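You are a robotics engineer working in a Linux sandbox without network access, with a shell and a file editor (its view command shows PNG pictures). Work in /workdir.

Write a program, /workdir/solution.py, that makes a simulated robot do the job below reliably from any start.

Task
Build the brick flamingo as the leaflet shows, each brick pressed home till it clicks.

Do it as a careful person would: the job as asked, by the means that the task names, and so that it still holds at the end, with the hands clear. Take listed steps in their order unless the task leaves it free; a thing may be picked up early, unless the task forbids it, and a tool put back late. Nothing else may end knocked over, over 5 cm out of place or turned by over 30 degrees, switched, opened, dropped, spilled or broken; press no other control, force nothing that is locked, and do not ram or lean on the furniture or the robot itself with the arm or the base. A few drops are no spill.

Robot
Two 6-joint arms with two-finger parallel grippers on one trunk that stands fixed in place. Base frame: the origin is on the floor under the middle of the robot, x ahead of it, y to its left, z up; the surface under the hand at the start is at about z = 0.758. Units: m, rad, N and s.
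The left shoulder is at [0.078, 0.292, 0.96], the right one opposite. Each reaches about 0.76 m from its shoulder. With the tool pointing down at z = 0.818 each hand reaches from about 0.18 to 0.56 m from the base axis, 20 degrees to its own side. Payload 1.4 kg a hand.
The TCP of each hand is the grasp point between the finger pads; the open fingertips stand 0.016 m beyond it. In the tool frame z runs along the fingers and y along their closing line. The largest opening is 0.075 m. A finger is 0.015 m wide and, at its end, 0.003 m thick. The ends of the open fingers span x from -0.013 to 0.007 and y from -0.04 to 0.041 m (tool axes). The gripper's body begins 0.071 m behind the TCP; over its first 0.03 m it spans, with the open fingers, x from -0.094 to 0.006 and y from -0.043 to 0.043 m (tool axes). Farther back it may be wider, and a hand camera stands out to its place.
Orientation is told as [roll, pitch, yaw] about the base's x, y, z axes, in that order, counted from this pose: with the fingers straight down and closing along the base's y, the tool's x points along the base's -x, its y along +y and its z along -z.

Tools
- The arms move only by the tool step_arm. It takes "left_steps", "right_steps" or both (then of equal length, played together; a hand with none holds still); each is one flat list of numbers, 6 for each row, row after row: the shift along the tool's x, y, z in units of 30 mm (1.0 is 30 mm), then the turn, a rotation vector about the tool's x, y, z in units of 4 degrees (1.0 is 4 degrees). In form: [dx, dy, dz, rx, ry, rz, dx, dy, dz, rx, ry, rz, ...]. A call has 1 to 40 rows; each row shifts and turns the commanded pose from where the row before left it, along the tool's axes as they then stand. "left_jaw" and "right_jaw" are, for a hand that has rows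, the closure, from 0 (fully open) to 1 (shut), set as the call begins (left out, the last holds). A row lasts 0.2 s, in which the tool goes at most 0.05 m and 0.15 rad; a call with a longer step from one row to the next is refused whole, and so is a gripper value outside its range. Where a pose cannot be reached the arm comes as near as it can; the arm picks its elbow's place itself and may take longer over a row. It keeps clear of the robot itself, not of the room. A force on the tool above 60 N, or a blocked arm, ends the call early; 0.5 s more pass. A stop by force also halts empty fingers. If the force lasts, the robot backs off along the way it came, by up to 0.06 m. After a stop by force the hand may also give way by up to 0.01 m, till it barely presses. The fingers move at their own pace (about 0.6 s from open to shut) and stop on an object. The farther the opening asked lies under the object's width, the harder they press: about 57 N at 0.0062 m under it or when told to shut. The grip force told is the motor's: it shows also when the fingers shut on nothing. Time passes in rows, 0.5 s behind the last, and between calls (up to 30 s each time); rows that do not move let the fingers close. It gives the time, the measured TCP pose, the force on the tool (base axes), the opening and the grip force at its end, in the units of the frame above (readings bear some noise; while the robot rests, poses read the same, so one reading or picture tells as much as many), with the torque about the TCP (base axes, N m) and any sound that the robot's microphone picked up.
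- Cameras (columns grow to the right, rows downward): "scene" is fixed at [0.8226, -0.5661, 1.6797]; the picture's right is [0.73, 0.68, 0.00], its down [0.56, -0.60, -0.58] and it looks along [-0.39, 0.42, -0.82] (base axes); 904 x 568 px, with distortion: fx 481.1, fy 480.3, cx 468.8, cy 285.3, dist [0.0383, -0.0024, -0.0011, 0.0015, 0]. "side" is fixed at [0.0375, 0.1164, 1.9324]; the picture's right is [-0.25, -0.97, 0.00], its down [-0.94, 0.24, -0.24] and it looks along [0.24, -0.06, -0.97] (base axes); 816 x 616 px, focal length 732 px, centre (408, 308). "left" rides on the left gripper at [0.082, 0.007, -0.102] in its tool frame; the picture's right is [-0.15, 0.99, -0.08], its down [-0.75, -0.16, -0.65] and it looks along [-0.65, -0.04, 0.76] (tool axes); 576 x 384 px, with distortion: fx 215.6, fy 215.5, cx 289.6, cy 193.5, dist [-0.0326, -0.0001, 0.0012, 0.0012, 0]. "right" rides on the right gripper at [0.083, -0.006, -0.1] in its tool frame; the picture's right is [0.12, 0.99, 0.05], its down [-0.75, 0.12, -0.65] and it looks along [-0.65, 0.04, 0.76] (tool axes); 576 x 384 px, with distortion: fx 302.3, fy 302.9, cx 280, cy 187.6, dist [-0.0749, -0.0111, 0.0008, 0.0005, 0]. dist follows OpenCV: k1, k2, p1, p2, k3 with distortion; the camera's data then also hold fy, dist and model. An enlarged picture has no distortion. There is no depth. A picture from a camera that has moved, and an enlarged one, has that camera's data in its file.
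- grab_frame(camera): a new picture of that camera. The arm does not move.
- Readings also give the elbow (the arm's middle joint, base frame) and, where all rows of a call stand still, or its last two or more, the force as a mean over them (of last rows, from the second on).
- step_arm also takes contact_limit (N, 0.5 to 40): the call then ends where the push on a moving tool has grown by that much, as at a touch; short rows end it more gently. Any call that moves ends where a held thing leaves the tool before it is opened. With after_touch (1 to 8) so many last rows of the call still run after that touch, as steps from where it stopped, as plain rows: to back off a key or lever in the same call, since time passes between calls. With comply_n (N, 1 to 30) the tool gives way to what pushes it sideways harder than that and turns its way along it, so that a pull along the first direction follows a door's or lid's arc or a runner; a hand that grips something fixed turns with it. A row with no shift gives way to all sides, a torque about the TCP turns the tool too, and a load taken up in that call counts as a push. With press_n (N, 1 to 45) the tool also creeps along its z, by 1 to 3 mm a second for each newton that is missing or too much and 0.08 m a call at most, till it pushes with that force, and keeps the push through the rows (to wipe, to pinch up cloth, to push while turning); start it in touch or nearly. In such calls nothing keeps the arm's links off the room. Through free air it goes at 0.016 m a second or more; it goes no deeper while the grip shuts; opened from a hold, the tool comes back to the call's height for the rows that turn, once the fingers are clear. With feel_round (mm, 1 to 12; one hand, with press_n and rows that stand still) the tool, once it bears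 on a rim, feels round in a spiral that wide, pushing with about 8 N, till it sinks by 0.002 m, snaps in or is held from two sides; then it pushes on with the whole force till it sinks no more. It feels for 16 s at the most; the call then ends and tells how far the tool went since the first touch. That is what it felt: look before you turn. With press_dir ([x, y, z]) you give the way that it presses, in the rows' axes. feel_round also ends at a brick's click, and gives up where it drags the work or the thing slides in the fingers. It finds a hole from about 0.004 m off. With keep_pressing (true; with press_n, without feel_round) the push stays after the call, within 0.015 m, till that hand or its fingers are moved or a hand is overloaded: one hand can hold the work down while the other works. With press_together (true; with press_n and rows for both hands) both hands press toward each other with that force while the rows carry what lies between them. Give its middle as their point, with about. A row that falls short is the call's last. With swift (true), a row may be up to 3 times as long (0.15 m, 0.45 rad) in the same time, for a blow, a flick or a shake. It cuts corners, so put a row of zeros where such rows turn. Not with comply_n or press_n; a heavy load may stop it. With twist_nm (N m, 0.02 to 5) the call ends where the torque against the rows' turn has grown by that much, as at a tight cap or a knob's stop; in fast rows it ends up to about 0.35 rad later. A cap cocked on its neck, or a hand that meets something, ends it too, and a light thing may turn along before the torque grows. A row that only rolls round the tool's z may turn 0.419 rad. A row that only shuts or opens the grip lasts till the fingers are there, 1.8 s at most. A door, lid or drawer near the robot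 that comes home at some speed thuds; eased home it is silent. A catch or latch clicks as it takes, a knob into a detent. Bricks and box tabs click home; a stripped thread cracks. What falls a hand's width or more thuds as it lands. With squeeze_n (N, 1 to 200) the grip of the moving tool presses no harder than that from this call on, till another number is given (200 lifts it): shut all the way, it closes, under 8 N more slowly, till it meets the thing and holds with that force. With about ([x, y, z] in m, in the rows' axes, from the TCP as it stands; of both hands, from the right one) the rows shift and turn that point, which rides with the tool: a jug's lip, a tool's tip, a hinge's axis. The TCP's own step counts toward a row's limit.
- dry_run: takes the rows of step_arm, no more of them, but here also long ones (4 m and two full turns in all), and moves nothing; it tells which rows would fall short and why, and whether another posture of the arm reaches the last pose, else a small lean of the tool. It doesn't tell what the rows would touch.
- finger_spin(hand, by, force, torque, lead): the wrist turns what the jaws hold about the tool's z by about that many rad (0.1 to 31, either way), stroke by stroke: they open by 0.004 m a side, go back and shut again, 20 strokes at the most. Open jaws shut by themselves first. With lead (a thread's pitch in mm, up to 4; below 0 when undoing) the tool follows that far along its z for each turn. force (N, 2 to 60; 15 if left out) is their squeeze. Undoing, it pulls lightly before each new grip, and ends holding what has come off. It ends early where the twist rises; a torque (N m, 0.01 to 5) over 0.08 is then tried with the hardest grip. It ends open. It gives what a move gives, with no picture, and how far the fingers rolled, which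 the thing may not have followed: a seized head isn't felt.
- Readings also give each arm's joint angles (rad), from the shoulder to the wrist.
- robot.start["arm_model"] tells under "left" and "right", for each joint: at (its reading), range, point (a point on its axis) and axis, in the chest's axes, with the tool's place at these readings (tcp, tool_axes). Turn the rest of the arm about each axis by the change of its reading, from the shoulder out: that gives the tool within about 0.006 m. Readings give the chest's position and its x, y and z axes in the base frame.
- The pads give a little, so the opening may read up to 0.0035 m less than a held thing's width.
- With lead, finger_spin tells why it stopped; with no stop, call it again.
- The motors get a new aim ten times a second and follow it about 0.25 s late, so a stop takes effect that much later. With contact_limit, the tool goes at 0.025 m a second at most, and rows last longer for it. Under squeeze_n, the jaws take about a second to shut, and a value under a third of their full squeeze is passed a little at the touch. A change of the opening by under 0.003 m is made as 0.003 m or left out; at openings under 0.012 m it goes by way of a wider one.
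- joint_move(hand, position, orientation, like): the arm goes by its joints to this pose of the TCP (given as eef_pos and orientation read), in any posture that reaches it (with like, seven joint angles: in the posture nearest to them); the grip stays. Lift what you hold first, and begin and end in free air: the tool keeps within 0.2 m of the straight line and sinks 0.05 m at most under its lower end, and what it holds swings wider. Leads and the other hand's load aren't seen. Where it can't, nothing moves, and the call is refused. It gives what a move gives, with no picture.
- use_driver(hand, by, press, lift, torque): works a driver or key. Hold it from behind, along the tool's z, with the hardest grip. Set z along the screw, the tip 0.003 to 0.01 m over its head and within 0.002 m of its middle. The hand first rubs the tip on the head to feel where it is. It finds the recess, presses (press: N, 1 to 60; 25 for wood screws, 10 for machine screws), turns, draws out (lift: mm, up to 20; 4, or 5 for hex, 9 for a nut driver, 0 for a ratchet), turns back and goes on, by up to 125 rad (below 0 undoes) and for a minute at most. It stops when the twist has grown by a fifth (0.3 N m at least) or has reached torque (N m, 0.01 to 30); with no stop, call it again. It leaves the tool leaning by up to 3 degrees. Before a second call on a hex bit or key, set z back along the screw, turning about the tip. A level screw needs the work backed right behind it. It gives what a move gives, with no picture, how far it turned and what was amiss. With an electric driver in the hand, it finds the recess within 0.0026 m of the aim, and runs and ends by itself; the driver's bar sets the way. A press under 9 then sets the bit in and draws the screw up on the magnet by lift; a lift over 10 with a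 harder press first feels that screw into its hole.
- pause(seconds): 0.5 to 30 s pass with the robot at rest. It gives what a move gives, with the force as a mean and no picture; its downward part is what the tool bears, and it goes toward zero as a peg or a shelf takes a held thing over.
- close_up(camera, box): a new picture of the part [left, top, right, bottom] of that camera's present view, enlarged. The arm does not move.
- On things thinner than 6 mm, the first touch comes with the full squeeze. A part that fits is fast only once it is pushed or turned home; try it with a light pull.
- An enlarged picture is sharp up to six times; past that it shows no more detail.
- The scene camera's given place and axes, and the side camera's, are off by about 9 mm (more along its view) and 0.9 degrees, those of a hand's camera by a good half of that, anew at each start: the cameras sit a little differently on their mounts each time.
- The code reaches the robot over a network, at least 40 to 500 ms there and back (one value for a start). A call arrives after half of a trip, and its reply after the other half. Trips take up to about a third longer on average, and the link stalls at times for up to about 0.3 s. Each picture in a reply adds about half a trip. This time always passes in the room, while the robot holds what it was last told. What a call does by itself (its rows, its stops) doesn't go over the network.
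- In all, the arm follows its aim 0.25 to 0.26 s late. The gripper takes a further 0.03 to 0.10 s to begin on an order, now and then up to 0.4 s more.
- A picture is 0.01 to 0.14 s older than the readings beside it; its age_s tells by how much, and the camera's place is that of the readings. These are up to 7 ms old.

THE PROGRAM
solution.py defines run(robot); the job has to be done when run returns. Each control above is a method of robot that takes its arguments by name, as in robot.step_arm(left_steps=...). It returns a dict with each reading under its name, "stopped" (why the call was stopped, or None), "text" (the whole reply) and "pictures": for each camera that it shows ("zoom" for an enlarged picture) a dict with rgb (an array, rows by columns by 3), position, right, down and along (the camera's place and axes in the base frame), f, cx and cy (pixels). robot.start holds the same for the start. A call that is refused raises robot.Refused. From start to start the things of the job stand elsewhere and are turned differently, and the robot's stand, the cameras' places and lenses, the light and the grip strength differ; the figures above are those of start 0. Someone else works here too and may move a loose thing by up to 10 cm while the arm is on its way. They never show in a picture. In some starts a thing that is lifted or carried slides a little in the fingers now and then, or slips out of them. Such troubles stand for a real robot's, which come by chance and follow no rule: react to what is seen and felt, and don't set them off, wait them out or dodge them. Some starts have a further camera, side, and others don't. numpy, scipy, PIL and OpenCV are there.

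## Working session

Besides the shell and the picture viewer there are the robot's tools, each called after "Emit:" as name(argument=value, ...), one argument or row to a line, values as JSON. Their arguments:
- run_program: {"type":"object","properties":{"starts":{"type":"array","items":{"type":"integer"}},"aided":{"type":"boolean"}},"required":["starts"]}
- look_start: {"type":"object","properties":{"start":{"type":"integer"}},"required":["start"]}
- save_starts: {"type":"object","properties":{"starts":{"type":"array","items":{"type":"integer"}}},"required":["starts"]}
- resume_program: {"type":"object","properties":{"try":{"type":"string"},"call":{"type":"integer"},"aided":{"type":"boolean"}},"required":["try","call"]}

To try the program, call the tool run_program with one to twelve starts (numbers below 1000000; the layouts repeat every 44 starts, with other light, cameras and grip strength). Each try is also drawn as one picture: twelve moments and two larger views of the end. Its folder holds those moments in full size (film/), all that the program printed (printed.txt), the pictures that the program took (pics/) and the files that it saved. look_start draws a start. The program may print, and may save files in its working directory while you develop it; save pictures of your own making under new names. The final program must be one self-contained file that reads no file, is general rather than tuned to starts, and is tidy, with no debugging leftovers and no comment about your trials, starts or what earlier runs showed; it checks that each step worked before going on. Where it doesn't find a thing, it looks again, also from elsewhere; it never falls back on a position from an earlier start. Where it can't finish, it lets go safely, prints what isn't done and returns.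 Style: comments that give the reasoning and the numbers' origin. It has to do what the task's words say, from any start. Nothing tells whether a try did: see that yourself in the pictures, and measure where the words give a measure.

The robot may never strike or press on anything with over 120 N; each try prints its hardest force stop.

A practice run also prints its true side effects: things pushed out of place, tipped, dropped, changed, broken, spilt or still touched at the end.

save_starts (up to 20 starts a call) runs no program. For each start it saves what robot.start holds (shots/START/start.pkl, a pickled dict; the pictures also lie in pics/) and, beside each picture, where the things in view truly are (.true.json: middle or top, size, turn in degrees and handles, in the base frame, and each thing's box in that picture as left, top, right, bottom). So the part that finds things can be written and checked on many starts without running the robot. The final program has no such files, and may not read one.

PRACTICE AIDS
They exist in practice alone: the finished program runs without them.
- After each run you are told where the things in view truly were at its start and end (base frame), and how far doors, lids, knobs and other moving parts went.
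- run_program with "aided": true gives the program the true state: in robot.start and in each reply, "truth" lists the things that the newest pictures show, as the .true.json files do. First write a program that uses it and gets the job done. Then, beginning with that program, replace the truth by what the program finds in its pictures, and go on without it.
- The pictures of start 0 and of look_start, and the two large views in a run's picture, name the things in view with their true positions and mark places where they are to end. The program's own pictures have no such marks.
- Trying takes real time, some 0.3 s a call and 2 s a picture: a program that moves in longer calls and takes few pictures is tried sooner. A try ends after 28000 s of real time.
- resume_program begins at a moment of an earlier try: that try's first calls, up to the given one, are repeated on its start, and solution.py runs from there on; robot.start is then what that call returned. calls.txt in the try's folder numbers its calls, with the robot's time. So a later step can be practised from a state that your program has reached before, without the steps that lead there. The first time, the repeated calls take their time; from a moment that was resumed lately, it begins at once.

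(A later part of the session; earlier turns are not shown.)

```bash
cd /workdir && cat src/a_geom.py src/b_shapes.py
```

```text
import itertools

import cv2
import numpy as np
from scipy import ndimage, optimize
from scipy.spatial import ConvexHull
from scipy.spatial.transform import Rotation

MM = 0.001
DEG = np.pi / 180
EX, EY, EZ = np.eye(3)
from devtools import trace, keep, mmdeg, checkpoint  # DEV


# ----------------------------------------------------------------------------
# Rigid frames (4 x 4 matrices)
# ----------------------------------------------------------------------------

def frame(rotation=None, position=(0, 0, 0)):
    T = np.eye(4)
    if rotation is not None:
        T[:3, :3] = rotation
    T[:3, 3] = position
    return T


def shift(x=0.0, y=0.0, z=0.0):
    return frame(position=(x, y, z))


def turn(rotvec):
    return frame(cv2.Rodrigues(np.asarray(rotvec, float))[0])


def spin(axis, angle):
    """A turn about a unit axis, or a stack of them for an array of angles."""
    cross = np.zeros((4, 4))
    cross[:3, :3] = np.cross(np.eye(3), axis)
    angle = np.asarray(angle)[..., None, None]
    return np.eye(4) + np.sin(angle) * cross + (1 - np.cos(angle)) * (cross @ cross)


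def rotvec_of(T):
    return Rotation.from_matrix(T[:3, :3]).as_rotvec()


def inv(T):
    return np.linalg.inv(T)


def apply(T, points):
    """Points moved by a frame; a stack of frames gives a stack of point sets."""
    place = T[:3, 3] if T.ndim == 2 else T[..., None, :3, 3]
    return np.asarray(points) @ np.swapaxes(T[..., :3, :3], -1, -2) + place


def unit(v):
    return v / (np.linalg.norm(v, axis=-1, keepdims=True) + 1e-12)


def norm(v):
    return float(np.linalg.norm(v))


def lattice(*axes):
    """All combinations of the given values, one in each row."""
    return np.stack(np.meshgrid(*axes, indexing="ij"), -1).reshape(-1, len(axes)).astype(float)


def from_twist(v):
    """Frame from six numbers: a shift and a rotation vector."""
    return frame(turn(v[3:])[:3, :3], v[:3])


def to_twist(T):
    return np.r_[T[:3, 3], rotvec_of(T)]


def yaw_of(T):
    return np.arctan2(T[1, 0], T[0, 0])


def tilt_of(T):
    return float(np.arccos(np.clip(T[2, 2], -1, 1)))


def upright(T):
    return shift(*T[:3, 3]) @ spin(EZ, yaw_of(T))


def wrap(angle, period=2 * np.pi):
    return (angle + period / 2) % period - period / 2


def straight_way(*frames):
    """Closely spaced frames from the first, which is left out, through the others."""
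    way = []
    for A, B in zip(frames, frames[1:]):
        twist = to_twist(inv(A) @ B)
        count = int(max(norm(twist[:3]) / (15 * MM), norm(twist[3:]) / (8 * DEG))) + 1
        way += [A @ from_twist(twist * (k + 1) / count) for k in range(count)]
    return np.array(way)


# ----------------------------------------------------------------------------
# Arm kinematics
# ----------------------------------------------------------------------------

FINGERS_DOWN = frame(np.diag([-1.0, 1.0, -1.0]))   # the pose that reads [0, 0, 0]


class Kinematics:
    """One arm: swing, shoulder, elbow, wrist pitch, wrist side, roll.

    Angles count from the posture with the upper arm upright, the forearm ahead
    and the fingers down. The lengths are those of robot.start["arm_model"].
    """

    AXES = np.array([EZ, EY, EY, EY, EX, EZ])

    def __init__(self, model, chest):
        used = [0, 1, 3, 4, 5, 6]                    # the third joint is fixed
        zero = np.array([0, 0, 1, 1, 1, 0]) * np.pi / 2
        T, points, limits = frame(position=chest), [], []
        for j, reading, own_axis in zip(used, zero, self.AXES):
            axis, point = np.array(model["axis"][j]), np.array(model["point"][j])
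            points.append(apply(T, point))
            sign = np.sign(T[:3, :3] @ axis @ own_axis)
            limits.append(np.sort(sign * (np.array(model["range"][j]) - reading)))
            T = T @ shift(*point) @ turn(axis * (reading - model["at"][j])) @ shift(*-point)
        self.points, self.limits = np.array(points), np.array(limits)
        self.home = shift(*apply(T, model["tcp"])) @ FINGERS_DOWN
        swing, shoulder, elbow, wrist, side, _ = self.points
        self.base = np.r_[swing[:2], shoulder[2]]
        self.shoulder_out = shoulder[0] - swing[0]
        self.upper, self.fore = norm(elbow - shoulder), norm(wrist - elbow)
        self.fore_angle = np.arctan2(*(wrist - elbow)[[0, 2]])
        self.wrist_drop = wrist[2] - side[2]
        self.wrist_in_tool = apply(inv(self.home), np.r_[wrist[:2], side[2]])

    def links(self, q):
        """How each link has moved from the zero posture; q may be a stack."""
        T, out = np.eye(4), []
        for angle, axis, point in zip(np.moveaxis(q, -1, 0), self.AXES, self.points):
            T = T @ shift(*point) @ spin(axis, angle) @ shift(*-point)
            out.append(T)
        return out

    def forward(self, q):
        return self.links(q)[-1] @ self.home

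    def torques(self, q, point, force):
        """What the joints must give for the hand to push with a force at a point."""
        return np.array([np.cross(apply(link, on_axis) - point, link[:3, :3] @ axis) @ force
                         for link, axis, on_axis in zip(self.links(q), self.AXES, self.points)])

    def inverse(self, T):
        """Joint angles for a tool frame or a stack of them; out of reach the
        elbow comes out straight."""
        R = T[..., :3, :3]
        w = T[..., :3, 3] + R @ self.wrist_in_tool - self.base
        swing = np.arctan2(w[..., 1], w[..., 0])
        c, s = np.cos(swing)[..., None], np.sin(swing)[..., None]
        M = R * [-1, 1, -1]
        ahead, left = c * M[..., 0, :] + s * M[..., 1, :], c * M[..., 1, :] - s * M[..., 0, :]
        pitch = np.arctan2(ahead[..., 2], M[..., 2, 2])
        side = -np.arcsin(np.clip(left[..., 2], -1, 1))
        roll = np.arctan2(left[..., 0], left[..., 1])
        r = np.hypot(w[..., 0], w[..., 1]) - self.shoulder_out + self.wrist_drop * np.sin(pitch)
        z = w[..., 2] + self.wrist_drop * np.cos(pitch)
        cosine = (r * r + z * z - self.upper ** 2 - self.fore ** 2) / (2 * self.upper * self.fore)
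        bend = np.arccos(np.clip(cosine, -1, 1))
        shoulder = np.arctan2(r, z) - np.arctan2(self.fore * np.sin(bend),
                                                 self.upper + self.fore * np.cos(bend))
        elbow = bend - self.fore_angle
        return np.stack([swing, shoulder, elbow, pitch - shoulder - elbow, side, roll], -1)
from a_geom import *


# ----------------------------------------------------------------------------
# Brick shapes
# ----------------------------------------------------------------------------

# Twice the usual toy-brick grid; stud and lip sizes are measured in close-ups.
PITCH = 16 * MM
BRICK_HEIGHT = 19.2 * MM
PLATE_HEIGHT = 6.4 * MM
PLAY = 0.25 * MM                # a brick's side stands this far inside its grid cell
STUD_HEIGHT = 4.3 * MM
STUD_RADIUS = 4.65 * MM
HOLE_RADIUS = 2.9 * MM
SLOPE_LIP = 6.6 * MM           # upright rim at the foot of a slope
EDGE_STEP = 1.3 * MM           # spacing of the points that stand for an edge


class Convex:
    """A convex solid, kept as the planes of its faces."""

    def __init__(self, corners):
        self.corners = np.asarray(corners, float)
        self.planes = np.unique(ConvexHull(self.corners).equations.round(7), axis=0)

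    def hides(self, points, eye):
        """Which of the lines of sight from eye to the points pass through it."""
        height = points @ self.planes[:, :3].T + self.planes[:, 3] + 0.02 * MM
        rate = (eye - points) @ self.planes[:, :3].T
        t = -height / np.where(np.abs(rate) < 1e-12, 1e-12, rate)
        enter = np.where(rate < 0, t, 0).max(1)
        leave = np.where(rate >= 0, t, 1).min(1)
        return enter < leave


class Cylinders:
    """Upright cylinders of one size."""

    def __init__(self, centres, radius, bottom, top):
        self.centres = np.asarray(centres, float).reshape(-1, 2)
        self.radius, self.bottom, self.top = radius, bottom, top

    def hides(self, points, eye):
        ray = eye - points
        rise = np.where(np.abs(ray[:, 2]) < 1e-9, 1e-9, ray[:, 2])
        ends = (np.array([[self.bottom + 0.02 * MM], [self.top - 0.02 * MM]]) - points[:, 2]) / rise
        enter, leave = np.maximum(ends.min(0), 0), np.minimum(ends.max(0), 1)
        hidden = np.zeros(len(points), bool)
        k = np.flatnonzero(enter < leave)
        dx, dy = (self.centres[:, i] - points[k, i, None] for i in (0, 1))
        rx, ry = ray[k, :1], ray[k, 1:2]
        t = np.clip((dx * rx + dy * ry) / (rx * rx + ry * ry + 1e-12), enter[k, None], leave[k, None])
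        hidden[k] = (np.hypot(dx - t * rx, dy - t * ry) < self.radius - 0.05 * MM).any(1)
        return hidden

    def rims(self, height, radius=None):
        """Points and tangents of a level circle on each cylinder."""
        radius = radius or self.radius
        count = 4 * int(round(2 * np.pi * radius / EDGE_STEP / 4))
        angle = (np.arange(count) + 0.5) * 2 * np.pi / count
        outward = np.c_[np.cos(angle), np.sin(angle), np.zeros(count)]
        middles = np.c_[self.centres, np.full(len(self.centres), height)]
        points = (middles[:, None] + radius * outward).reshape(-1, 3)
        return points, np.tile(np.cross(EZ, outward), (len(middles), 1))

    def flanks(self, eye):
        """Points and tangents of the upright outlines as seen from eye."""
        toward = eye[:2] - self.centres
        ratio = np.minimum(self.radius / (np.linalg.norm(toward, axis=1, keepdims=True) + 1e-9), 1)
        toward = unit(toward)
        across = toward[:, ::-1] * [-1, 1] * np.sqrt(1 - ratio ** 2)
        feet = np.vstack([self.centres + self.radius * (toward * ratio + s * across) for s in (1, -1)])
        heights = np.arange(self.bottom + EDGE_STEP, self.top - EDGE_STEP / 2, EDGE_STEP)
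        points = np.c_[np.repeat(feet, len(heights), 0), np.tile(heights, len(feet))]
        return points, np.tile(EZ, (len(points), 1))


def straight_edge(a, b):
    count = max(1, int(round(norm(b - a) / EDGE_STEP)) - 1)
    share = (np.arange(count)[:, None] + 1) / (count + 1)
    return a + share * (b - a), np.tile(unit(b - a), (count, 1))


class Shape:
    """A kind of brick. Its frame lies in the middle of its underside, z up
    through the studs and x along the flamingo; a slope falls toward +x."""

    def __init__(self, name, colour, nx, ny, height=BRICK_HEIGHT, form="box"):
        self.name, self.colour, self.height, self.form = name, colour, height, form
        self.build = nx, ny, height, form
        self.half = a, b = np.array([nx, ny]) * PITCH / 2 - PLAY
        self.symmetry = 1 if form == "slope" else 4 if nx == ny else 2
        self.turns = spin(EZ, np.arange(self.symmetry) * 2 * np.pi / self.symmetry)   # all look alike
        columns = range(1 if form == "slope" else nx)
        centres = [((i - (nx - 1) / 2) * PITCH, (j - (ny - 1) / 2) * PITCH)
                   for i in columns for j in range(ny)]
        self.studs = Cylinders(centres, STUD_RADIUS, height, height + STUD_HEIGHT)
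        if form == "round":
            self.body = Cylinders([0, 0], a, 0, height)
            edges = [self.body.rims(0), self.body.rims(height)]
            self.corners = np.vstack([points[::3] for points, _ in edges])
        else:
            profile = [(-a, 0), (a, 0), (a, height), (-a, height)]
            if form == "slope":
                profile[2:3] = [(a, SLOPE_LIP), (0, height)]
            near, far = (np.array([(x, y, z) for x, z in profile]) for y in (-b, b))
            edges = [straight_edge(p, q) for p, q in zip(near, far)]
            edges += [straight_edge(side[i - 1], side[i]) for side in (near, far)
                      for i in range(len(profile))]
            self.corners = np.vstack([near, far])
            self.body = Convex(self.corners)
        self.body_points = sum(len(points) for points, _ in edges)
        edges += [self.studs.rims(self.studs.top, HOLE_RADIUS), self.studs.rims(self.studs.top),
                  self.studs.rims(height)]
        self.points, self.tangents = (np.vstack(part) for part in zip(*edges))
        self.middle = np.array([0, 0, height / 2])
        self.sole = lattice(np.linspace(-a, a, nx + 1), np.linspace(-b, b, ny + 1), [0])
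        self.reach = float(np.linalg.norm(self.corners[:, :2], axis=1).max())

    def solids(self, T):
        """Corners of the body and of a box round the studs."""
        low, high = self.studs.centres.min(0) - STUD_RADIUS, self.studs.centres.max(0) + STUD_RADIUS
        return [apply(T, self.corners), apply(T, lattice(*zip(low, high), [self.studs.top]))]

    def hides(self, points, eye):
        return self.body.hides(points, eye) | self.studs.hides(points, eye)

    def edges(self, eye):
        """Points and tangents of the edges that can be seen from eye, and
        which of them belong to studs."""
        points, tangents = self.points, self.tangents
        on_stud = np.arange(len(points)) >= self.body_points
        if self.form == "round":
            flank, upright = self.body.flanks(eye)
            points, tangents = np.vstack([points, flank]), np.vstack([tangents, upright])
            on_stud = np.r_[on_stud, np.zeros(len(flank), bool)]
        seen = ~self.hides(points, eye)
        return points[seen], tangents[seen], on_stud[seen]


def nearest_turn(shape, T, reference):
    """Of the frames that describe the same brick, the one most like the reference."""
    return max(T @ shape.turns, key=lambda option: option[:3, 0] @ reference[:3, 0])


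class Finger:
    """One finger in the tool's axes, with its pad in the plane y = 0."""

    # Measured in the hand cameras' pictures (mm): the outline that they see,
    # up the outer edge, over the tip and down the pad's far edge ...
    OUTLINE = [(5.5, 7.5, -7), (6.3, 2.9, 16), (6.3, 0, 16), (-4.8, 0, 16), (-18.6, 0, 0), (-39, 1.8, -20)]
    # ... and cross-sections as (z, far x, thickness); the near side is at x = 6.5.
    SECTIONS = [(16, -5, 3), (-7, -26, 8), (-40, -66, 26)]

    def __init__(self, side):
        nodes = np.array(self.OUTLINE) * [MM, side * MM, MM]
        edges = [straight_edge(a, b) for a, b in zip(nodes, nodes[1:])]
        self.points, self.tangents = (np.vstack(part) for part in zip(*edges))
        rings = [[(x, y, z + 0.5) for x in (7, far - 0.5) for y in (-0.3, thick + 0.5)]
                 for z, far, thick in self.SECTIONS]
        self.pieces = [Convex(np.array(a + b) * [MM, side * MM, MM]) for a, b in zip(rings, rings[1:])]

    def hides(self, points, eye):
        return np.any([piece.hides(points, eye) for piece in self.pieces], axis=0)


class Jaws:
    """Both fingers at a given opening, in the tool's frame."""

    FINGERS = {side: Finger(side) for side in (1, -1)}

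    def __init__(self, gap):
        self.placed = [(finger, side * gap / 2 * EY) for side, finger in self.FINGERS.items()]

    def hides(self, points, eye):
        return np.any([finger.hides(points - at, eye - at) for finger, at in self.placed], axis=0)

    def edges(self, eye):
        points = np.vstack([finger.points + at for finger, at in self.placed])
        return points, np.vstack([finger.tangents for finger, _ in self.placed]), np.zeros(len(points), bool)


BASE = Shape("base plate", "blue", 10, 6, PLATE_HEIGHT)
GREEN_PLATE = Shape("green 2x2 plate", "green", 2, 2, PLATE_HEIGHT)
ORANGE_ROUND = Shape("orange round brick", "orange", 2, 2, form="round")
PINK_6 = Shape("pink 2x6 brick", "pink", 6, 2)
PINK_4 = Shape("pink 2x4 brick", "pink", 4, 2)
PINK_3 = Shape("pink 2x3 brick", "pink", 3, 2)
PINK_ROUND = Shape("pink round brick", "pink", 2, 2, form="round")
PINK_PLATE = Shape("pink 2x2 plate", "pink", 2, 2, PLATE_HEIGHT)
WHITE_SLOPE = Shape("white slope", "white", 2, 2, form="slope")
RED_SLOPE = Shape("red slope", "red", 2, 2, form="slope")
BLACK_SLOPE = Shape("black slope", "black", 2, 2, form="slope")
WHITE_1 = Shape("white 1x2 brick", "white", 1, 2)
SHAPES = (BASE, GREEN_PLATE, ORANGE_ROUND, PINK_6, PINK_4, PINK_3, PINK_ROUND, PINK_PLATE,
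          WHITE_SLOPE, RED_SLOPE, BLACK_SLOPE, WHITE_1)


def slot_of(shape, column, row, layer, turned=False):
    """A brick and its frame on the base plate, from the first stud that it covers."""
    nx, ny = shape.build[:2]
    place = (column + nx / 2 - 5) * PITCH, (row + ny / 2 - 3) * PITCH, PLATE_HEIGHT + layer * BRICK_HEIGHT
    return shape, shift(*place) @ spin(EZ, np.pi * turned)


# The leaflet, one line for each of its steps. Of two neighbours in one step,
# the one that leaves the fingers more room goes on first.
FLAMINGO = [
    (BASE, np.eye(4)),
    slot_of(GREEN_PLATE, 0, 0, 0),
    slot_of(ORANGE_ROUND, 3, 2, 0), slot_of(ORANGE_ROUND, 6, 2, 0),
    slot_of(ORANGE_ROUND, 3, 2, 1), slot_of(ORANGE_ROUND, 6, 2, 1),
    slot_of(PINK_6, 2, 2, 2),
    slot_of(WHITE_SLOPE, 2, 2, 3, turned=True), slot_of(PINK_4, 4, 2, 3),
    slot_of(PINK_ROUND, 6, 2, 4), slot_of(RED_SLOPE, 4, 2, 4, turned=True),
    slot_of(PINK_ROUND, 6, 2, 5),
    slot_of(PINK_3, 6, 2, 6),
    slot_of(WHITE_1, 6, 2, 7), slot_of(BLACK_SLOPE, 7, 2, 7),
    slot_of(PINK_PLATE, 6, 2, 8),
]
```

```bash
cd /workdir && cat src/e_arm.py
```

```text
from d_find import *


# ----------------------------------------------------------------------------
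# An arm with its hand camera
# ----------------------------------------------------------------------------

WIDEST = 75 * MM
ROW_UNITS = np.repeat([30 * MM, 4 * DEG], 3)
# Measured on the arm: how far each joint trails its command while it slides
# (rad), and how hard it pushes for a given lead (N m / rad).
FRICTION = np.array([4.3, 14, 9, 6, 7, 8]) * 1e-3
STIFFNESS = np.array([80, 80, 80, 10, 10, 10])
# Drawn in and 0.25 m over the table, the hand is clear of everything on it.
HOME = np.array([0, -0.15, 0.2, -0.2, 0, 0])
# The middle of what the camera sees past the fingers lies this far off the tool's z.
CLEAR_VIEW = 21 * DEG


class Interrupted(Exception):
    """A step did not go as planned; look again and plan anew."""


def zoom_box(data, points, margin):
    """The part of a camera's view that shows these points (in the camera's frame)."""
    size = np.array(np.shape(data["rgb"])[1::-1], float)
    lens = np.array([[data["f"], 0, data["cx"]], [0, data.get("fy", data["f"]), data["cy"]], [0, 0, 1]])
    ahead = np.c_[np.clip(points[:, :2] / np.maximum(points[:, 2:], 1e-3), -1.4, 1.4), np.ones(len(points))]
    pixels = cv2.projectPoints(ahead, np.zeros(3), np.zeros(3), lens,
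                               np.array(data.get("dist", np.zeros(5)), float))[0][:, 0]
    low, high = np.clip(pixels.min(0), 0, size), np.clip(pixels.max(0), 0, size)
    half = size * np.clip(margin * ((high - low) / size).max(), 1 / 6, 1) / 2
    middle = np.clip((low + high) / 2, half, size - half)
    return [float(v) for v in np.r_[middle - half, middle + half]]


def ball(middle, radius):
    return middle + radius * np.vstack([np.eye(3), -np.eye(3)])


class FixedCamera:
    def __init__(self, robot, name):
        self.robot, self.name, self.lens = robot, name, robot.start["pictures"][name]
        self.camera = told_frame(self.lens)

    def look(self, points, margin=1.0):
        box = zoom_box(self.lens, apply(inv(self.camera), points), margin)
        return picture_from(self.robot.close_up(camera=self.name, box=box)["pictures"]["zoom"], self.camera)


class Arm:
    """Poses are true ones: the readings corrected by the joints' zero errors."""

    def __init__(self, robot, hand):
        self.robot, self.hand, self.side = robot, hand, 1 if hand == "left" else -1
        self.kin = Kinematics(robot.start["arm_model"][hand], robot.start["chest position"])
        self.offsets = np.zeros(6)
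        self.note(robot.start)
        self.sent = self.read                  # the commanded joint angles
        self.adrift = False                    # whether a stop has moved that command
        self.lens = robot.start["pictures"][hand]
        self.mount = inv(self.pose) @ told_frame(self.lens)
        self.held = None                       # a Brick, with its pose in the tool's frame

    def note(self, reply):
        rotation = Rotation.from_euler("xyz", reply[self.hand + "_orientation"]).as_matrix()
        # The pose is told in finer steps than the joint angles are.
        self.read = self.kin.inverse(frame(rotation, reply[self.hand + "_eef_pos"]) @ FINGERS_DOWN)
        self.gap = reply[self.hand + "_finger_gap"]
        self.heard = str(reply.get("heard") or "")
        self.force = np.array(reply.get(self.hand + "_mean force", reply[self.hand + "_wrist_force"]))  # DEV
        self.reply = reply  # DEV

    @property
    def joints(self):
        return self.read + self.offsets

    @property
    def pose(self):
        return self.kin.forward(self.joints)

    @property
    def camera(self):
        return self.pose @ self.mount

    def ease(self, T):
        """How far (rad) the joints stay from their limits, and the elbow from
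        straight, at a tool pose or a stack of them; negative out of reach."""
        q = self.kin.inverse(T) - self.offsets
        room = np.minimum(q - self.kin.limits[:, 0], self.kin.limits[:, 1] - q).min(-1)
        # Near a straight elbow or a wrist bent right aside, small steps of the
        # tool need large ones of the joints.
        return np.minimum.reduce([room, (q[..., 2] + self.kin.fore_angle - 10 * DEG) / 2,
                                  65 * DEG - np.abs(q[..., 4])])

    def send(self, commands, step, gap=None, **options):
        """Go through these commanded joint angles in rows of about step metres."""
        path = [self.sent]
        for command in commands:
            probes = self.kin.forward(np.linspace(path[-1], command, 7))
            pace = max(max(norm(v[:3]) / step, norm(v[3:]) / min(4 * step, 0.13))
                       for v in map(to_twist, inv(probes[:-1]) @ probes[1:]))
            path.extend(np.linspace(path[-1], command, int(6 * pace) + 2)[1:])
        aims = self.kin.forward(np.array(path))
        rows = np.array([to_twist(T) / ROW_UNITS for T in inv(aims[:-1]) @ aims[1:]])
        if gap is not None:
            options[self.hand + "_jaw"] = float(np.clip(1 - gap / WIDEST, 0, 1))
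        for first in range(0, len(rows), 40):
            options[self.hand + "_steps"] = rows[first:first + 40].ravel().tolist()
            reply = self.robot.step_arm(**options)
            self.note(reply)
            trouble = reply["stopped"] or [key for key in reply if "out of reach" in key]
            if trouble:
                self.sent, self.adrift = self.read, True
                raise Interrupted(f"the {self.hand} arm stopped: {trouble}")
        self.sent = path[-1]

    def leading(self, path):
        """Commands for a path of true joint angles: each joint leads by its friction."""
        commands, before, lead = [], self.joints, np.zeros(6)
        for q in path:
            moves = np.abs(q - before) > 0.2 * FRICTION
            lead, before = np.where(moves, np.sign(q - before) * FRICTION, lead), np.where(moves, q, before)
            commands.append(q - self.offsets + lead)
        return commands

    def follow(self, path, step=35 * MM, **options):
        self.send(self.leading(path), step, **options)

    def glide(self, *poses, step=12 * MM, **options):
        """Take the tool along straight lines through these poses."""
        self.follow(self.kin.inverse(straight_way(self.pose, *poses)), step, **options)

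    def bearing(self, T, point):
        """The extra lead of the joints for each newton of pushing down at a
        point. Shared out like this, it neither tilts nor shifts the soft hand."""
        return self.kin.torques(self.kin.inverse(T), point, -EZ) / STIFFNESS

    def grip(self, gap):
        self.send([self.sent] * 2, 10 * MM, gap)

    def settle(self, T, tolerance):
        """Nudge the joints that friction left short till the tool is at T."""
        for _ in range(4):
            if norm((self.pose - T)[:3, 3]) < tolerance:
                break
            miss, lead = self.kin.inverse(T) - self.joints, self.sent - self.read
            push = np.sign(miss) * np.maximum(np.sign(miss) * lead, 0.6 * FRICTION) + miss
            self.send([self.read + np.where(np.abs(miss) > 0.12 * FRICTION, push, lead)], 10 * MM)

    def anchor(self):
        """Rows count from the commanded pose, which is unknown after a stop;
        a joint move to where the hand is sets it anew."""
        aim = self.kin.forward(self.read)
        angles = Rotation.from_matrix((aim @ FINGERS_DOWN)[:3, :3]).as_euler("xyz")
        try:
            reply = self.robot.joint_move(hand=self.hand, position=aim[:3, 3].tolist(), orientation=angles.tolist())
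        except self.robot.Refused as why:
            trace("anchor refused", why)  # DEV
            return
        self.sent, self.adrift = self.read, False
        self.note(reply)

    def look(self, points, margin=1.1):
        """A hand-camera picture, enlarged round these points of the room."""
        box = zoom_box(self.lens, apply(inv(self.camera), points), margin)
        data = self.robot.close_up(camera=self.hand, box=box)["pictures"]["zoom"]
        return picture_from(data, self.camera, [(Jaws(self.gap), inv(self.mount))])

    def find_fingers(self):
        """Measure how the camera sits on the hand from the open fingers' outline."""
        parts = [(Jaws(self.gap), np.eye(4))]
        picture = self.look(apply(self.pose, parts[0][0].edges(None)[0]), 1.25)
        picture.screens = []
        told = inv(self.mount)
        guesses = [Outline(picture, parts, shift(z=depth) @ told).slide(shift(z=depth) @ told, 12 * MM, 3)
                   for depth in np.arange(-15, 16, 3) * MM]
        fit = Fit(picture, parts, max(guesses, key=lambda guess: guess[0])[1],
                  prior=(told, belief(5 * MM, 0.5 * DEG)))
        trace(self.hand, "fingers", fit.score, to_twist(told @ inv(fit.pose)) / np.repeat([MM, DEG], 3))  # DEV
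        if fit.score > 0.6:
            self.mount = inv(fit.pose)
        return fit.score > 0.6
```

```bash
cd /workdir && cat src/j_build.py
```

```text
from i_look import *


# ----------------------------------------------------------------------------
# Picking up, putting down and pressing on
# ----------------------------------------------------------------------------

HOP = 12 * MM             # a brick this far over its place is well clear of the studs
CATCH = 1.3 * MM          # the studs' bevels draw in a brick that is no farther off
TOUCH = 3.0               # N; enough to rest on something


def off_by(shape, T):
    """How far the worst corner of a brick is beside, and over, its place."""
    moved = apply(T, shape.sole) - shape.sole
    return np.linalg.norm(moved[:, :2], axis=1).max(), moved[:, 2].max()


class Builder(Lookout):
    def pick(self, arm, brick, index):
        shape, bench = brick.shape, self.bench
        grip, width = GRIPS[shape].frames[index], GRIPS[shape].width[index]
        planned = brick.pose
        trace("pick", arm.hand, shape.name, planned[:3, 3] / MM, "lean", GRIPS[shape].lean[index] / DEG, "pad", GRIPS[shape].pad[index] / MM, arm.kin.inverse(planned @ grip))  # DEV
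        # A hand that leans toward its camera has to be higher for it to look down on the brick.
        height = 50 * MM + 60 * MM * max(-(planned @ grip)[2, 0], 0)
        self.travel(arm, self.above(arm, planned @ grip, height), min(width + 2 * FINGER_ROOM, WIDEST))
        place, radius = planned[:3, 3], shape.reach + 25 * MM
        self.take_in(arm.look(ball(place, radius), 1.0), place, radius + 40 * MM, brick, place[2])
        if brick not in bench.loose:
            self.last_seen = place
            raise Interrupted(f"the {shape.name} is no longer there")
        goal = brick.pose @ grip
        if off_by(shape, inv(planned) @ brick.pose)[0] > 12 * MM or arm.ease(goal) < -0.02:
            raise Interrupted(f"the {shape.name} has moved")
        brick.failed.append(goal)
        arm.glide(shift(z=LIFT) @ goal, shift(z=3 * MM) @ goal)
        # Seen between the fingertips, the brick is placed free of the arm's errors.
        fit = self.sight_brick(arm, shape, brick.pose, 6 * MM)
        seen = resting(arm.camera @ fit.pose)
        trace("   down", fit.score, (seen - brick.pose)[:3, 3] / MM, (arm.pose - seen @ grip)[:3, 3] / MM)  # DEV
        if fit.score < 0.4:
            raise Interrupted(f"the {shape.name} is not between the fingers")
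        brick.pose = frame(brick.pose[:3, :3], seen[:3, 3])
        arm.settle(brick.pose @ grip, 1.2 * MM)
        trace("   settled", (arm.pose - brick.pose @ grip)[:3, 3] / MM)  # DEV
        if (arm.pose - brick.pose @ grip)[2, 3] > shape.height / 4 + 1.5 * MM:
            raise Interrupted(f"something keeps the fingers from the {shape.name}")
        arm.send([arm.read] * 2, 10 * MM, gap=0)
        if abs(arm.gap - width) > 4 * MM:
            raise Interrupted(f"the fingers did not shut on the sides of the {shape.name}")
        bench.loose.remove(brick)
        arm.held, brick.pose, brick.failed = brick, inv(grip), []
        arm.glide(self.above(arm, arm.pose, 45 * MM))
        self.check_hold(arm)
        trace("   held", mmdeg(grip @ brick.pose), arm.gap / MM)  # DEV

    @staticmethod
    def above(arm, T, height):
        """The pose that far over T, or as far as the arm gets."""
        poses = np.array([shift(z=z) @ T for z in np.linspace(height, 0, 12)])
        return poses[np.minimum(arm.ease(poses), 0.01).argmax()]

    @staticmethod
    def sight_brick(arm, shape, guess, radius):
        picture = arm.look(ball(apply(guess, shape.middle), shape.reach + radius), 1.0)
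        return locate(picture, [(shape, np.eye(4))], guess, radius)

    def check_hold(self, arm):
        """Measure how the brick sits in the fingers; it may have slid or turned."""
        brick = arm.held
        if arm.gap < 8 * MM:
            raise Interrupted(f"the {brick.shape.name} slipped out")
        picture = arm.look(ball(apply(arm.pose @ brick.pose, brick.shape.middle), brick.shape.reach + 10 * MM), 1.0)
        fits = []
        for angle, depth in sorted(lattice(np.arange(-3, 4), [0, 1]), key=norm):
            slid = shift(*PAD + 7 * MM * depth * EZ) @ spin(EY, 10 * DEG * angle) @ shift(*-PAD)
            fits.append(locate(picture, [(brick.shape, np.eye(4))], arm.pose @ slid @ brick.pose, 6 * MM))
            if fits[-1].score > 0.58:
                break
        fit = max(fits, key=lambda fit: fit.score)
        trace("   hold", fit.score, len(fits))  # DEV
        keep("hold", n=arm.robot.n, shape=brick.shape.name, pose=fit.pose, mount=arm.mount, gap=arm.gap)  # DEV
        if fit.score < 0.35:
            raise Interrupted(f"the {brick.shape.name} is not seen in the fingers")
        brick.pose = arm.mount @ fit.pose

    def put_down(self, arm, spot):
        brick = arm.held
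        trace("put", arm.hand, brick.shape.name, spot[:3, 3] / MM, yaw_of(spot) / DEG)  # DEV
        self.travel(arm, self.above(arm, spot @ inv(brick.pose), 45 * MM))
        self.check_hold(arm)
        goal = spot @ inv(brick.pose)
        if arm.ease(goal) < -0.02:
            raise Interrupted(f"the {brick.shape.name} has turned in the fingers")
        # The arm is soft enough to stop harmlessly on a tray's floor, 5 mm higher.
        self.land(arm, goal, spot[:3, 3], 10 * MM)
        trace("   landed", mmdeg(inv(spot) @ arm.pose @ brick.pose))  # DEV
        if (arm.pose - goal)[2, 3] > 10 * MM:
            paint(self.bench.clutter, apply(spot, brick.shape.sole), 1)
            raise Interrupted("something lies where the brick was to be put down")
        self.release(arm, arm.read, 2 * FINGER_ROOM)
        self.bench.loose.append(brick)
        arm.glide(self.above(arm, arm.pose, 45 * MM))

    @staticmethod
    def land(arm, goal, point, step):
        """Go down to goal and rest lightly on what is there."""
        commands = arm.leading(arm.kin.inverse(straight_way(arm.pose, goal)))
        arm.send(commands + [commands[-1] + TOUCH * arm.bearing(goal, point)], step)

    @staticmethod
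    def release(arm, command, extra):
        """Take the load off before opening, or the hand would lunge."""
        brick = arm.held
        arm.send([command], 10 * MM)
        arm.held, brick.pose = None, resting(arm.pose @ brick.pose)
        arm.grip(arm.gap + extra)

    def measure(self, arm, slot, radius):
        """The held brick's frame in that of its place. Both are taken from one
        picture, so the errors of the arm and of the camera's mount drop out."""
        bench, brick = self.bench, arm.held
        place = bench.plate @ slot
        picture = arm.look(np.vstack([ball(apply(arm.pose @ brick.pose, brick.shape.middle), brick.shape.reach + 5 * MM),
                                      ball(place[:3, 3], 48 * MM)]), 1.0)
        parts = [(shape, inv(slot) @ T) for shape, T in bench.built]
        beside = [(shape, inv(picture.camera) @ place @ T) for shape, T in parts if T[2, 3] > -MM]
        held = locate(picture, [(brick.shape, np.eye(4))], arm.pose @ brick.pose, 2 * MM, beside)
        screens = [(brick.shape, held.pose)]
        model = locate(picture, parts, place, radius, screens)
        keep("measure", n=arm.robot.n, step=len(bench.built), slot=slot, held=held.pose, model=model.pose, mount=arm.mount, gap=arm.gap, camera=picture.camera)  # DEV
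        trace("   measure", held.score, model.score, "off", mmdeg(inv(model.pose) @ held.pose), "slip", mmdeg(inv(brick.pose) @ arm.mount @ held.pose)[[0, 2, 4]], "place", mmdeg(inv(place) @ picture.camera @ model.pose)[[0, 1, 2, 5]], "F", arm.force[2])  # DEV
        if min(held.score, model.score) < 0.35:
            raise Interrupted("the brick or the model is not where it was")
        brick.pose = arm.mount @ held.pose
        bench.plate = upright(picture.camera @ model.pose) @ inv(slot)
        return inv(model.pose) @ held.pose

    def attach(self, arm, slot):
        """Set the held brick on its studs and press it home. The plate slides more
        easily than a brick on its studs, so a miss is mended by a hop, not by rubbing."""
        bench, brick, step = self.bench, arm.held, len(self.bench.built)
        trace("attach", arm.hand, brick.shape.name, arm.kin.inverse(bench.plate @ slot @ inv(brick.pose)))  # DEV
        # Pass the neighbour in the same layer at a distance.
        last = bench.built[-1][1]
        away = 4 * MM * np.sign((slot - last)[0, 3]) * (abs((slot - last)[2, 3]) < MM) * EX

        def goal(move):
            T = bench.plate @ shift(*move) @ slot @ inv(brick.pose)
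            if arm.ease(T) < 0:
                raise Interrupted("the brick's place is out of reach with this grip")
            return T

        self.travel(arm, goal(away + LIFT * EZ))
        self.check_hold(arm)
        self.measure(arm, slot, 7 * MM)
        arm.glide(goal(away + LIFT * EZ), goal(away + HOP * EZ), goal(HOP * EZ), step=8 * MM)
        trim, forces = np.zeros(3), iter((26, 40, 48, 48, 52))
        for _ in range(12):
            self.measure(arm, slot, 5 * MM)
            seat = apply(bench.plate, seat_of(step))
            self.land(arm, goal(trim + 3 * MM * EZ), seat, 3 * MM)
            trace("   land", trim[:2] / MM, (arm.joints - arm.kin.inverse(goal(trim + 3 * MM * EZ))) * 1000, arm.heard)  # DEV
            clicked = "click" in arm.heard
            off = self.measure(arm, slot, 5 * MM)
            if off_by(brick.shape, off)[0] < CATCH + 0.5 * MM or clicked:
                for force in itertools.islice(forces, 2):
                    home = arm.kin.inverse(shift(z=-off[2, 3]) @ arm.pose) - arm.offsets
                    push = arm.bearing(arm.pose, seat)
                    arm.send([home + force * push] * 2 + [home + TOUCH * push], 6 * MM)
                    trace("   press", force, arm.heard)  # DEV
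                    clicked |= "click" in arm.heard
                    off = self.measure(arm, slot, 6 * MM)
                    if clicked and off_by(brick.shape, off)[1] < 1.5 * MM:
                        keep("home", n=arm.robot.n)  # DEV
                        self.release(arm, arm.read, 5 * MM if brick.shape is GREEN_PLATE else 2 * FINGER_ROOM)
                        bench.built = FLAMINGO[:step + 1]
                        arm.glide(self.above(arm, arm.pose, LIFT), step=8 * MM)
                        return
                    if off_by(brick.shape, off)[0] > 2 * CATCH:
                        break
            trim -= 0.6 * slot[:3, :3] @ off[:3, 3] * [1, 1, 0]
            arm.glide(shift(z=HOP - 3 * MM) @ arm.pose, goal(trim + HOP * EZ), step=6 * MM)
        raise Interrupted(f"the {brick.shape.name} did not go onto its studs")

    def deliver(self, arm, route=None):
        """Take the held brick to the model, or to a spot from which it can go on."""
        bench, brick = self.bench, arm.held
        route = route or Route(bench, self.arms, brick)
        grips = Grips(brick.shape, [inv(brick.pose)])
        fitting = route.fitting(arm, grips)[:, 0]
        stopping = route.stopping(arm, grips)[:, 0] if fitting.min() > REGRIP + 2 else np.zeros(0)
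        trace("deliver", fitting, stopping.min(initial=np.inf))  # DEV
        if stopping.min(initial=np.inf) + 1 < fitting.min():
            self.put_down(arm, route.spots[stopping.argmin()])
        elif np.isfinite(fitting.min()):
            planned = bench.plate
            if not self.check_build(arm):
                self.find_build()
            if off_by(BASE, inv(planned) @ bench.plate)[0] > 15 * MM:
                raise Interrupted("the model has moved")
            self.attach(arm, FLAMINGO[route.step][1] @ brick.shape.turns[fitting.argmin()])
        else:
            raise GiveUp(f"there is no way to go on with the {brick.shape.name}")

    def advance(self):
        """Do the next thing that brings the next brick nearer to its place."""
        bench = self.bench
        if self.active and self.active.held:
            self.check_hold(self.active)
            return self.deliver(self.active)
        shape = FLAMINGO[len(bench.built)][0]
        self.search([shape], self.last_seen)
        self.last_seen = None
        options = []
        for brick in sorted((brick for brick in bench.loose if brick.shape is shape),
                            key=lambda brick: norm((brick.pose - bench.plate)[:3, 3])):
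            route = Route(bench, self.arms, brick)
            options.append((*route.first_grip(brick), brick, route))
            if options[-1][0] < REGRIP + 1:
                break
        if not options:
            raise GiveUp(f"no {shape.name} was found")
        cost, arm, index, brick, route = min(options, key=lambda option: option[0])
        trace("plan", [option[0] for option in options])  # DEV
        if not np.isfinite(cost):
            raise GiveUp(f"the {shape.name} cannot be brought to its place")
        self.pick(arm, brick, index)
        return self.deliver(arm, route)

    def recover(self):
        """After a step that went wrong, get the hand clear and its state known."""
        arm = self.active
        if arm is None:
            return
        if arm.held and arm.gap < 8 * MM:
            arm.held, self.last_seen = None, arm.pose[:3, 3]
        if not arm.held:
            arm.send([arm.read] * 2, 10 * MM, gap=max(arm.gap + 6 * MM, 20 * MM))
        arm.glide(self.above(arm, arm.pose, LIFT))
        if arm.adrift:
            arm.anchor()

    def choose_facing(self):
        """The bare plate looks the same turned round, so the flamingo may face either way."""
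        bench = self.bench
        costs = [[min(fitting_cost(arm, GRIPS[FLAMINGO[step][0]], step, plate).min() for arm in self.arms)
                  for step in range(1, len(FLAMINGO))] for plate in bench.plate @ BASE.turns]
        trace("facing", np.array(costs[0]), np.array(costs[1]))  # DEV
        bench.plate = (bench.plate @ BASE.turns)[np.minimum(costs, 50).sum(1).argmin()]

    def build(self):
        bench = self.bench
        while len(bench.built) < len(FLAMINGO):
            done = len(bench.built)
            for _ in range(5):
                checkpoint(self)  # DEV
                try:
                    self.advance()
                except Interrupted as why:
                    trace("INTERRUPTED", why)  # DEV
                    self.recover()
                if len(bench.built) > done:
                    trace("BUILT", done)  # DEV
                    break
            else:
                raise GiveUp("too many attempts failed")


def run(robot):
    builder = Builder(robot)
    builder.last_seen = None
    try:
        builder.survey()
        builder.choose_facing()
        builder.build()
    except GiveUp as why:
        print("Not done:", why)
    if builder.active:
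        builder.park(builder.active)
```

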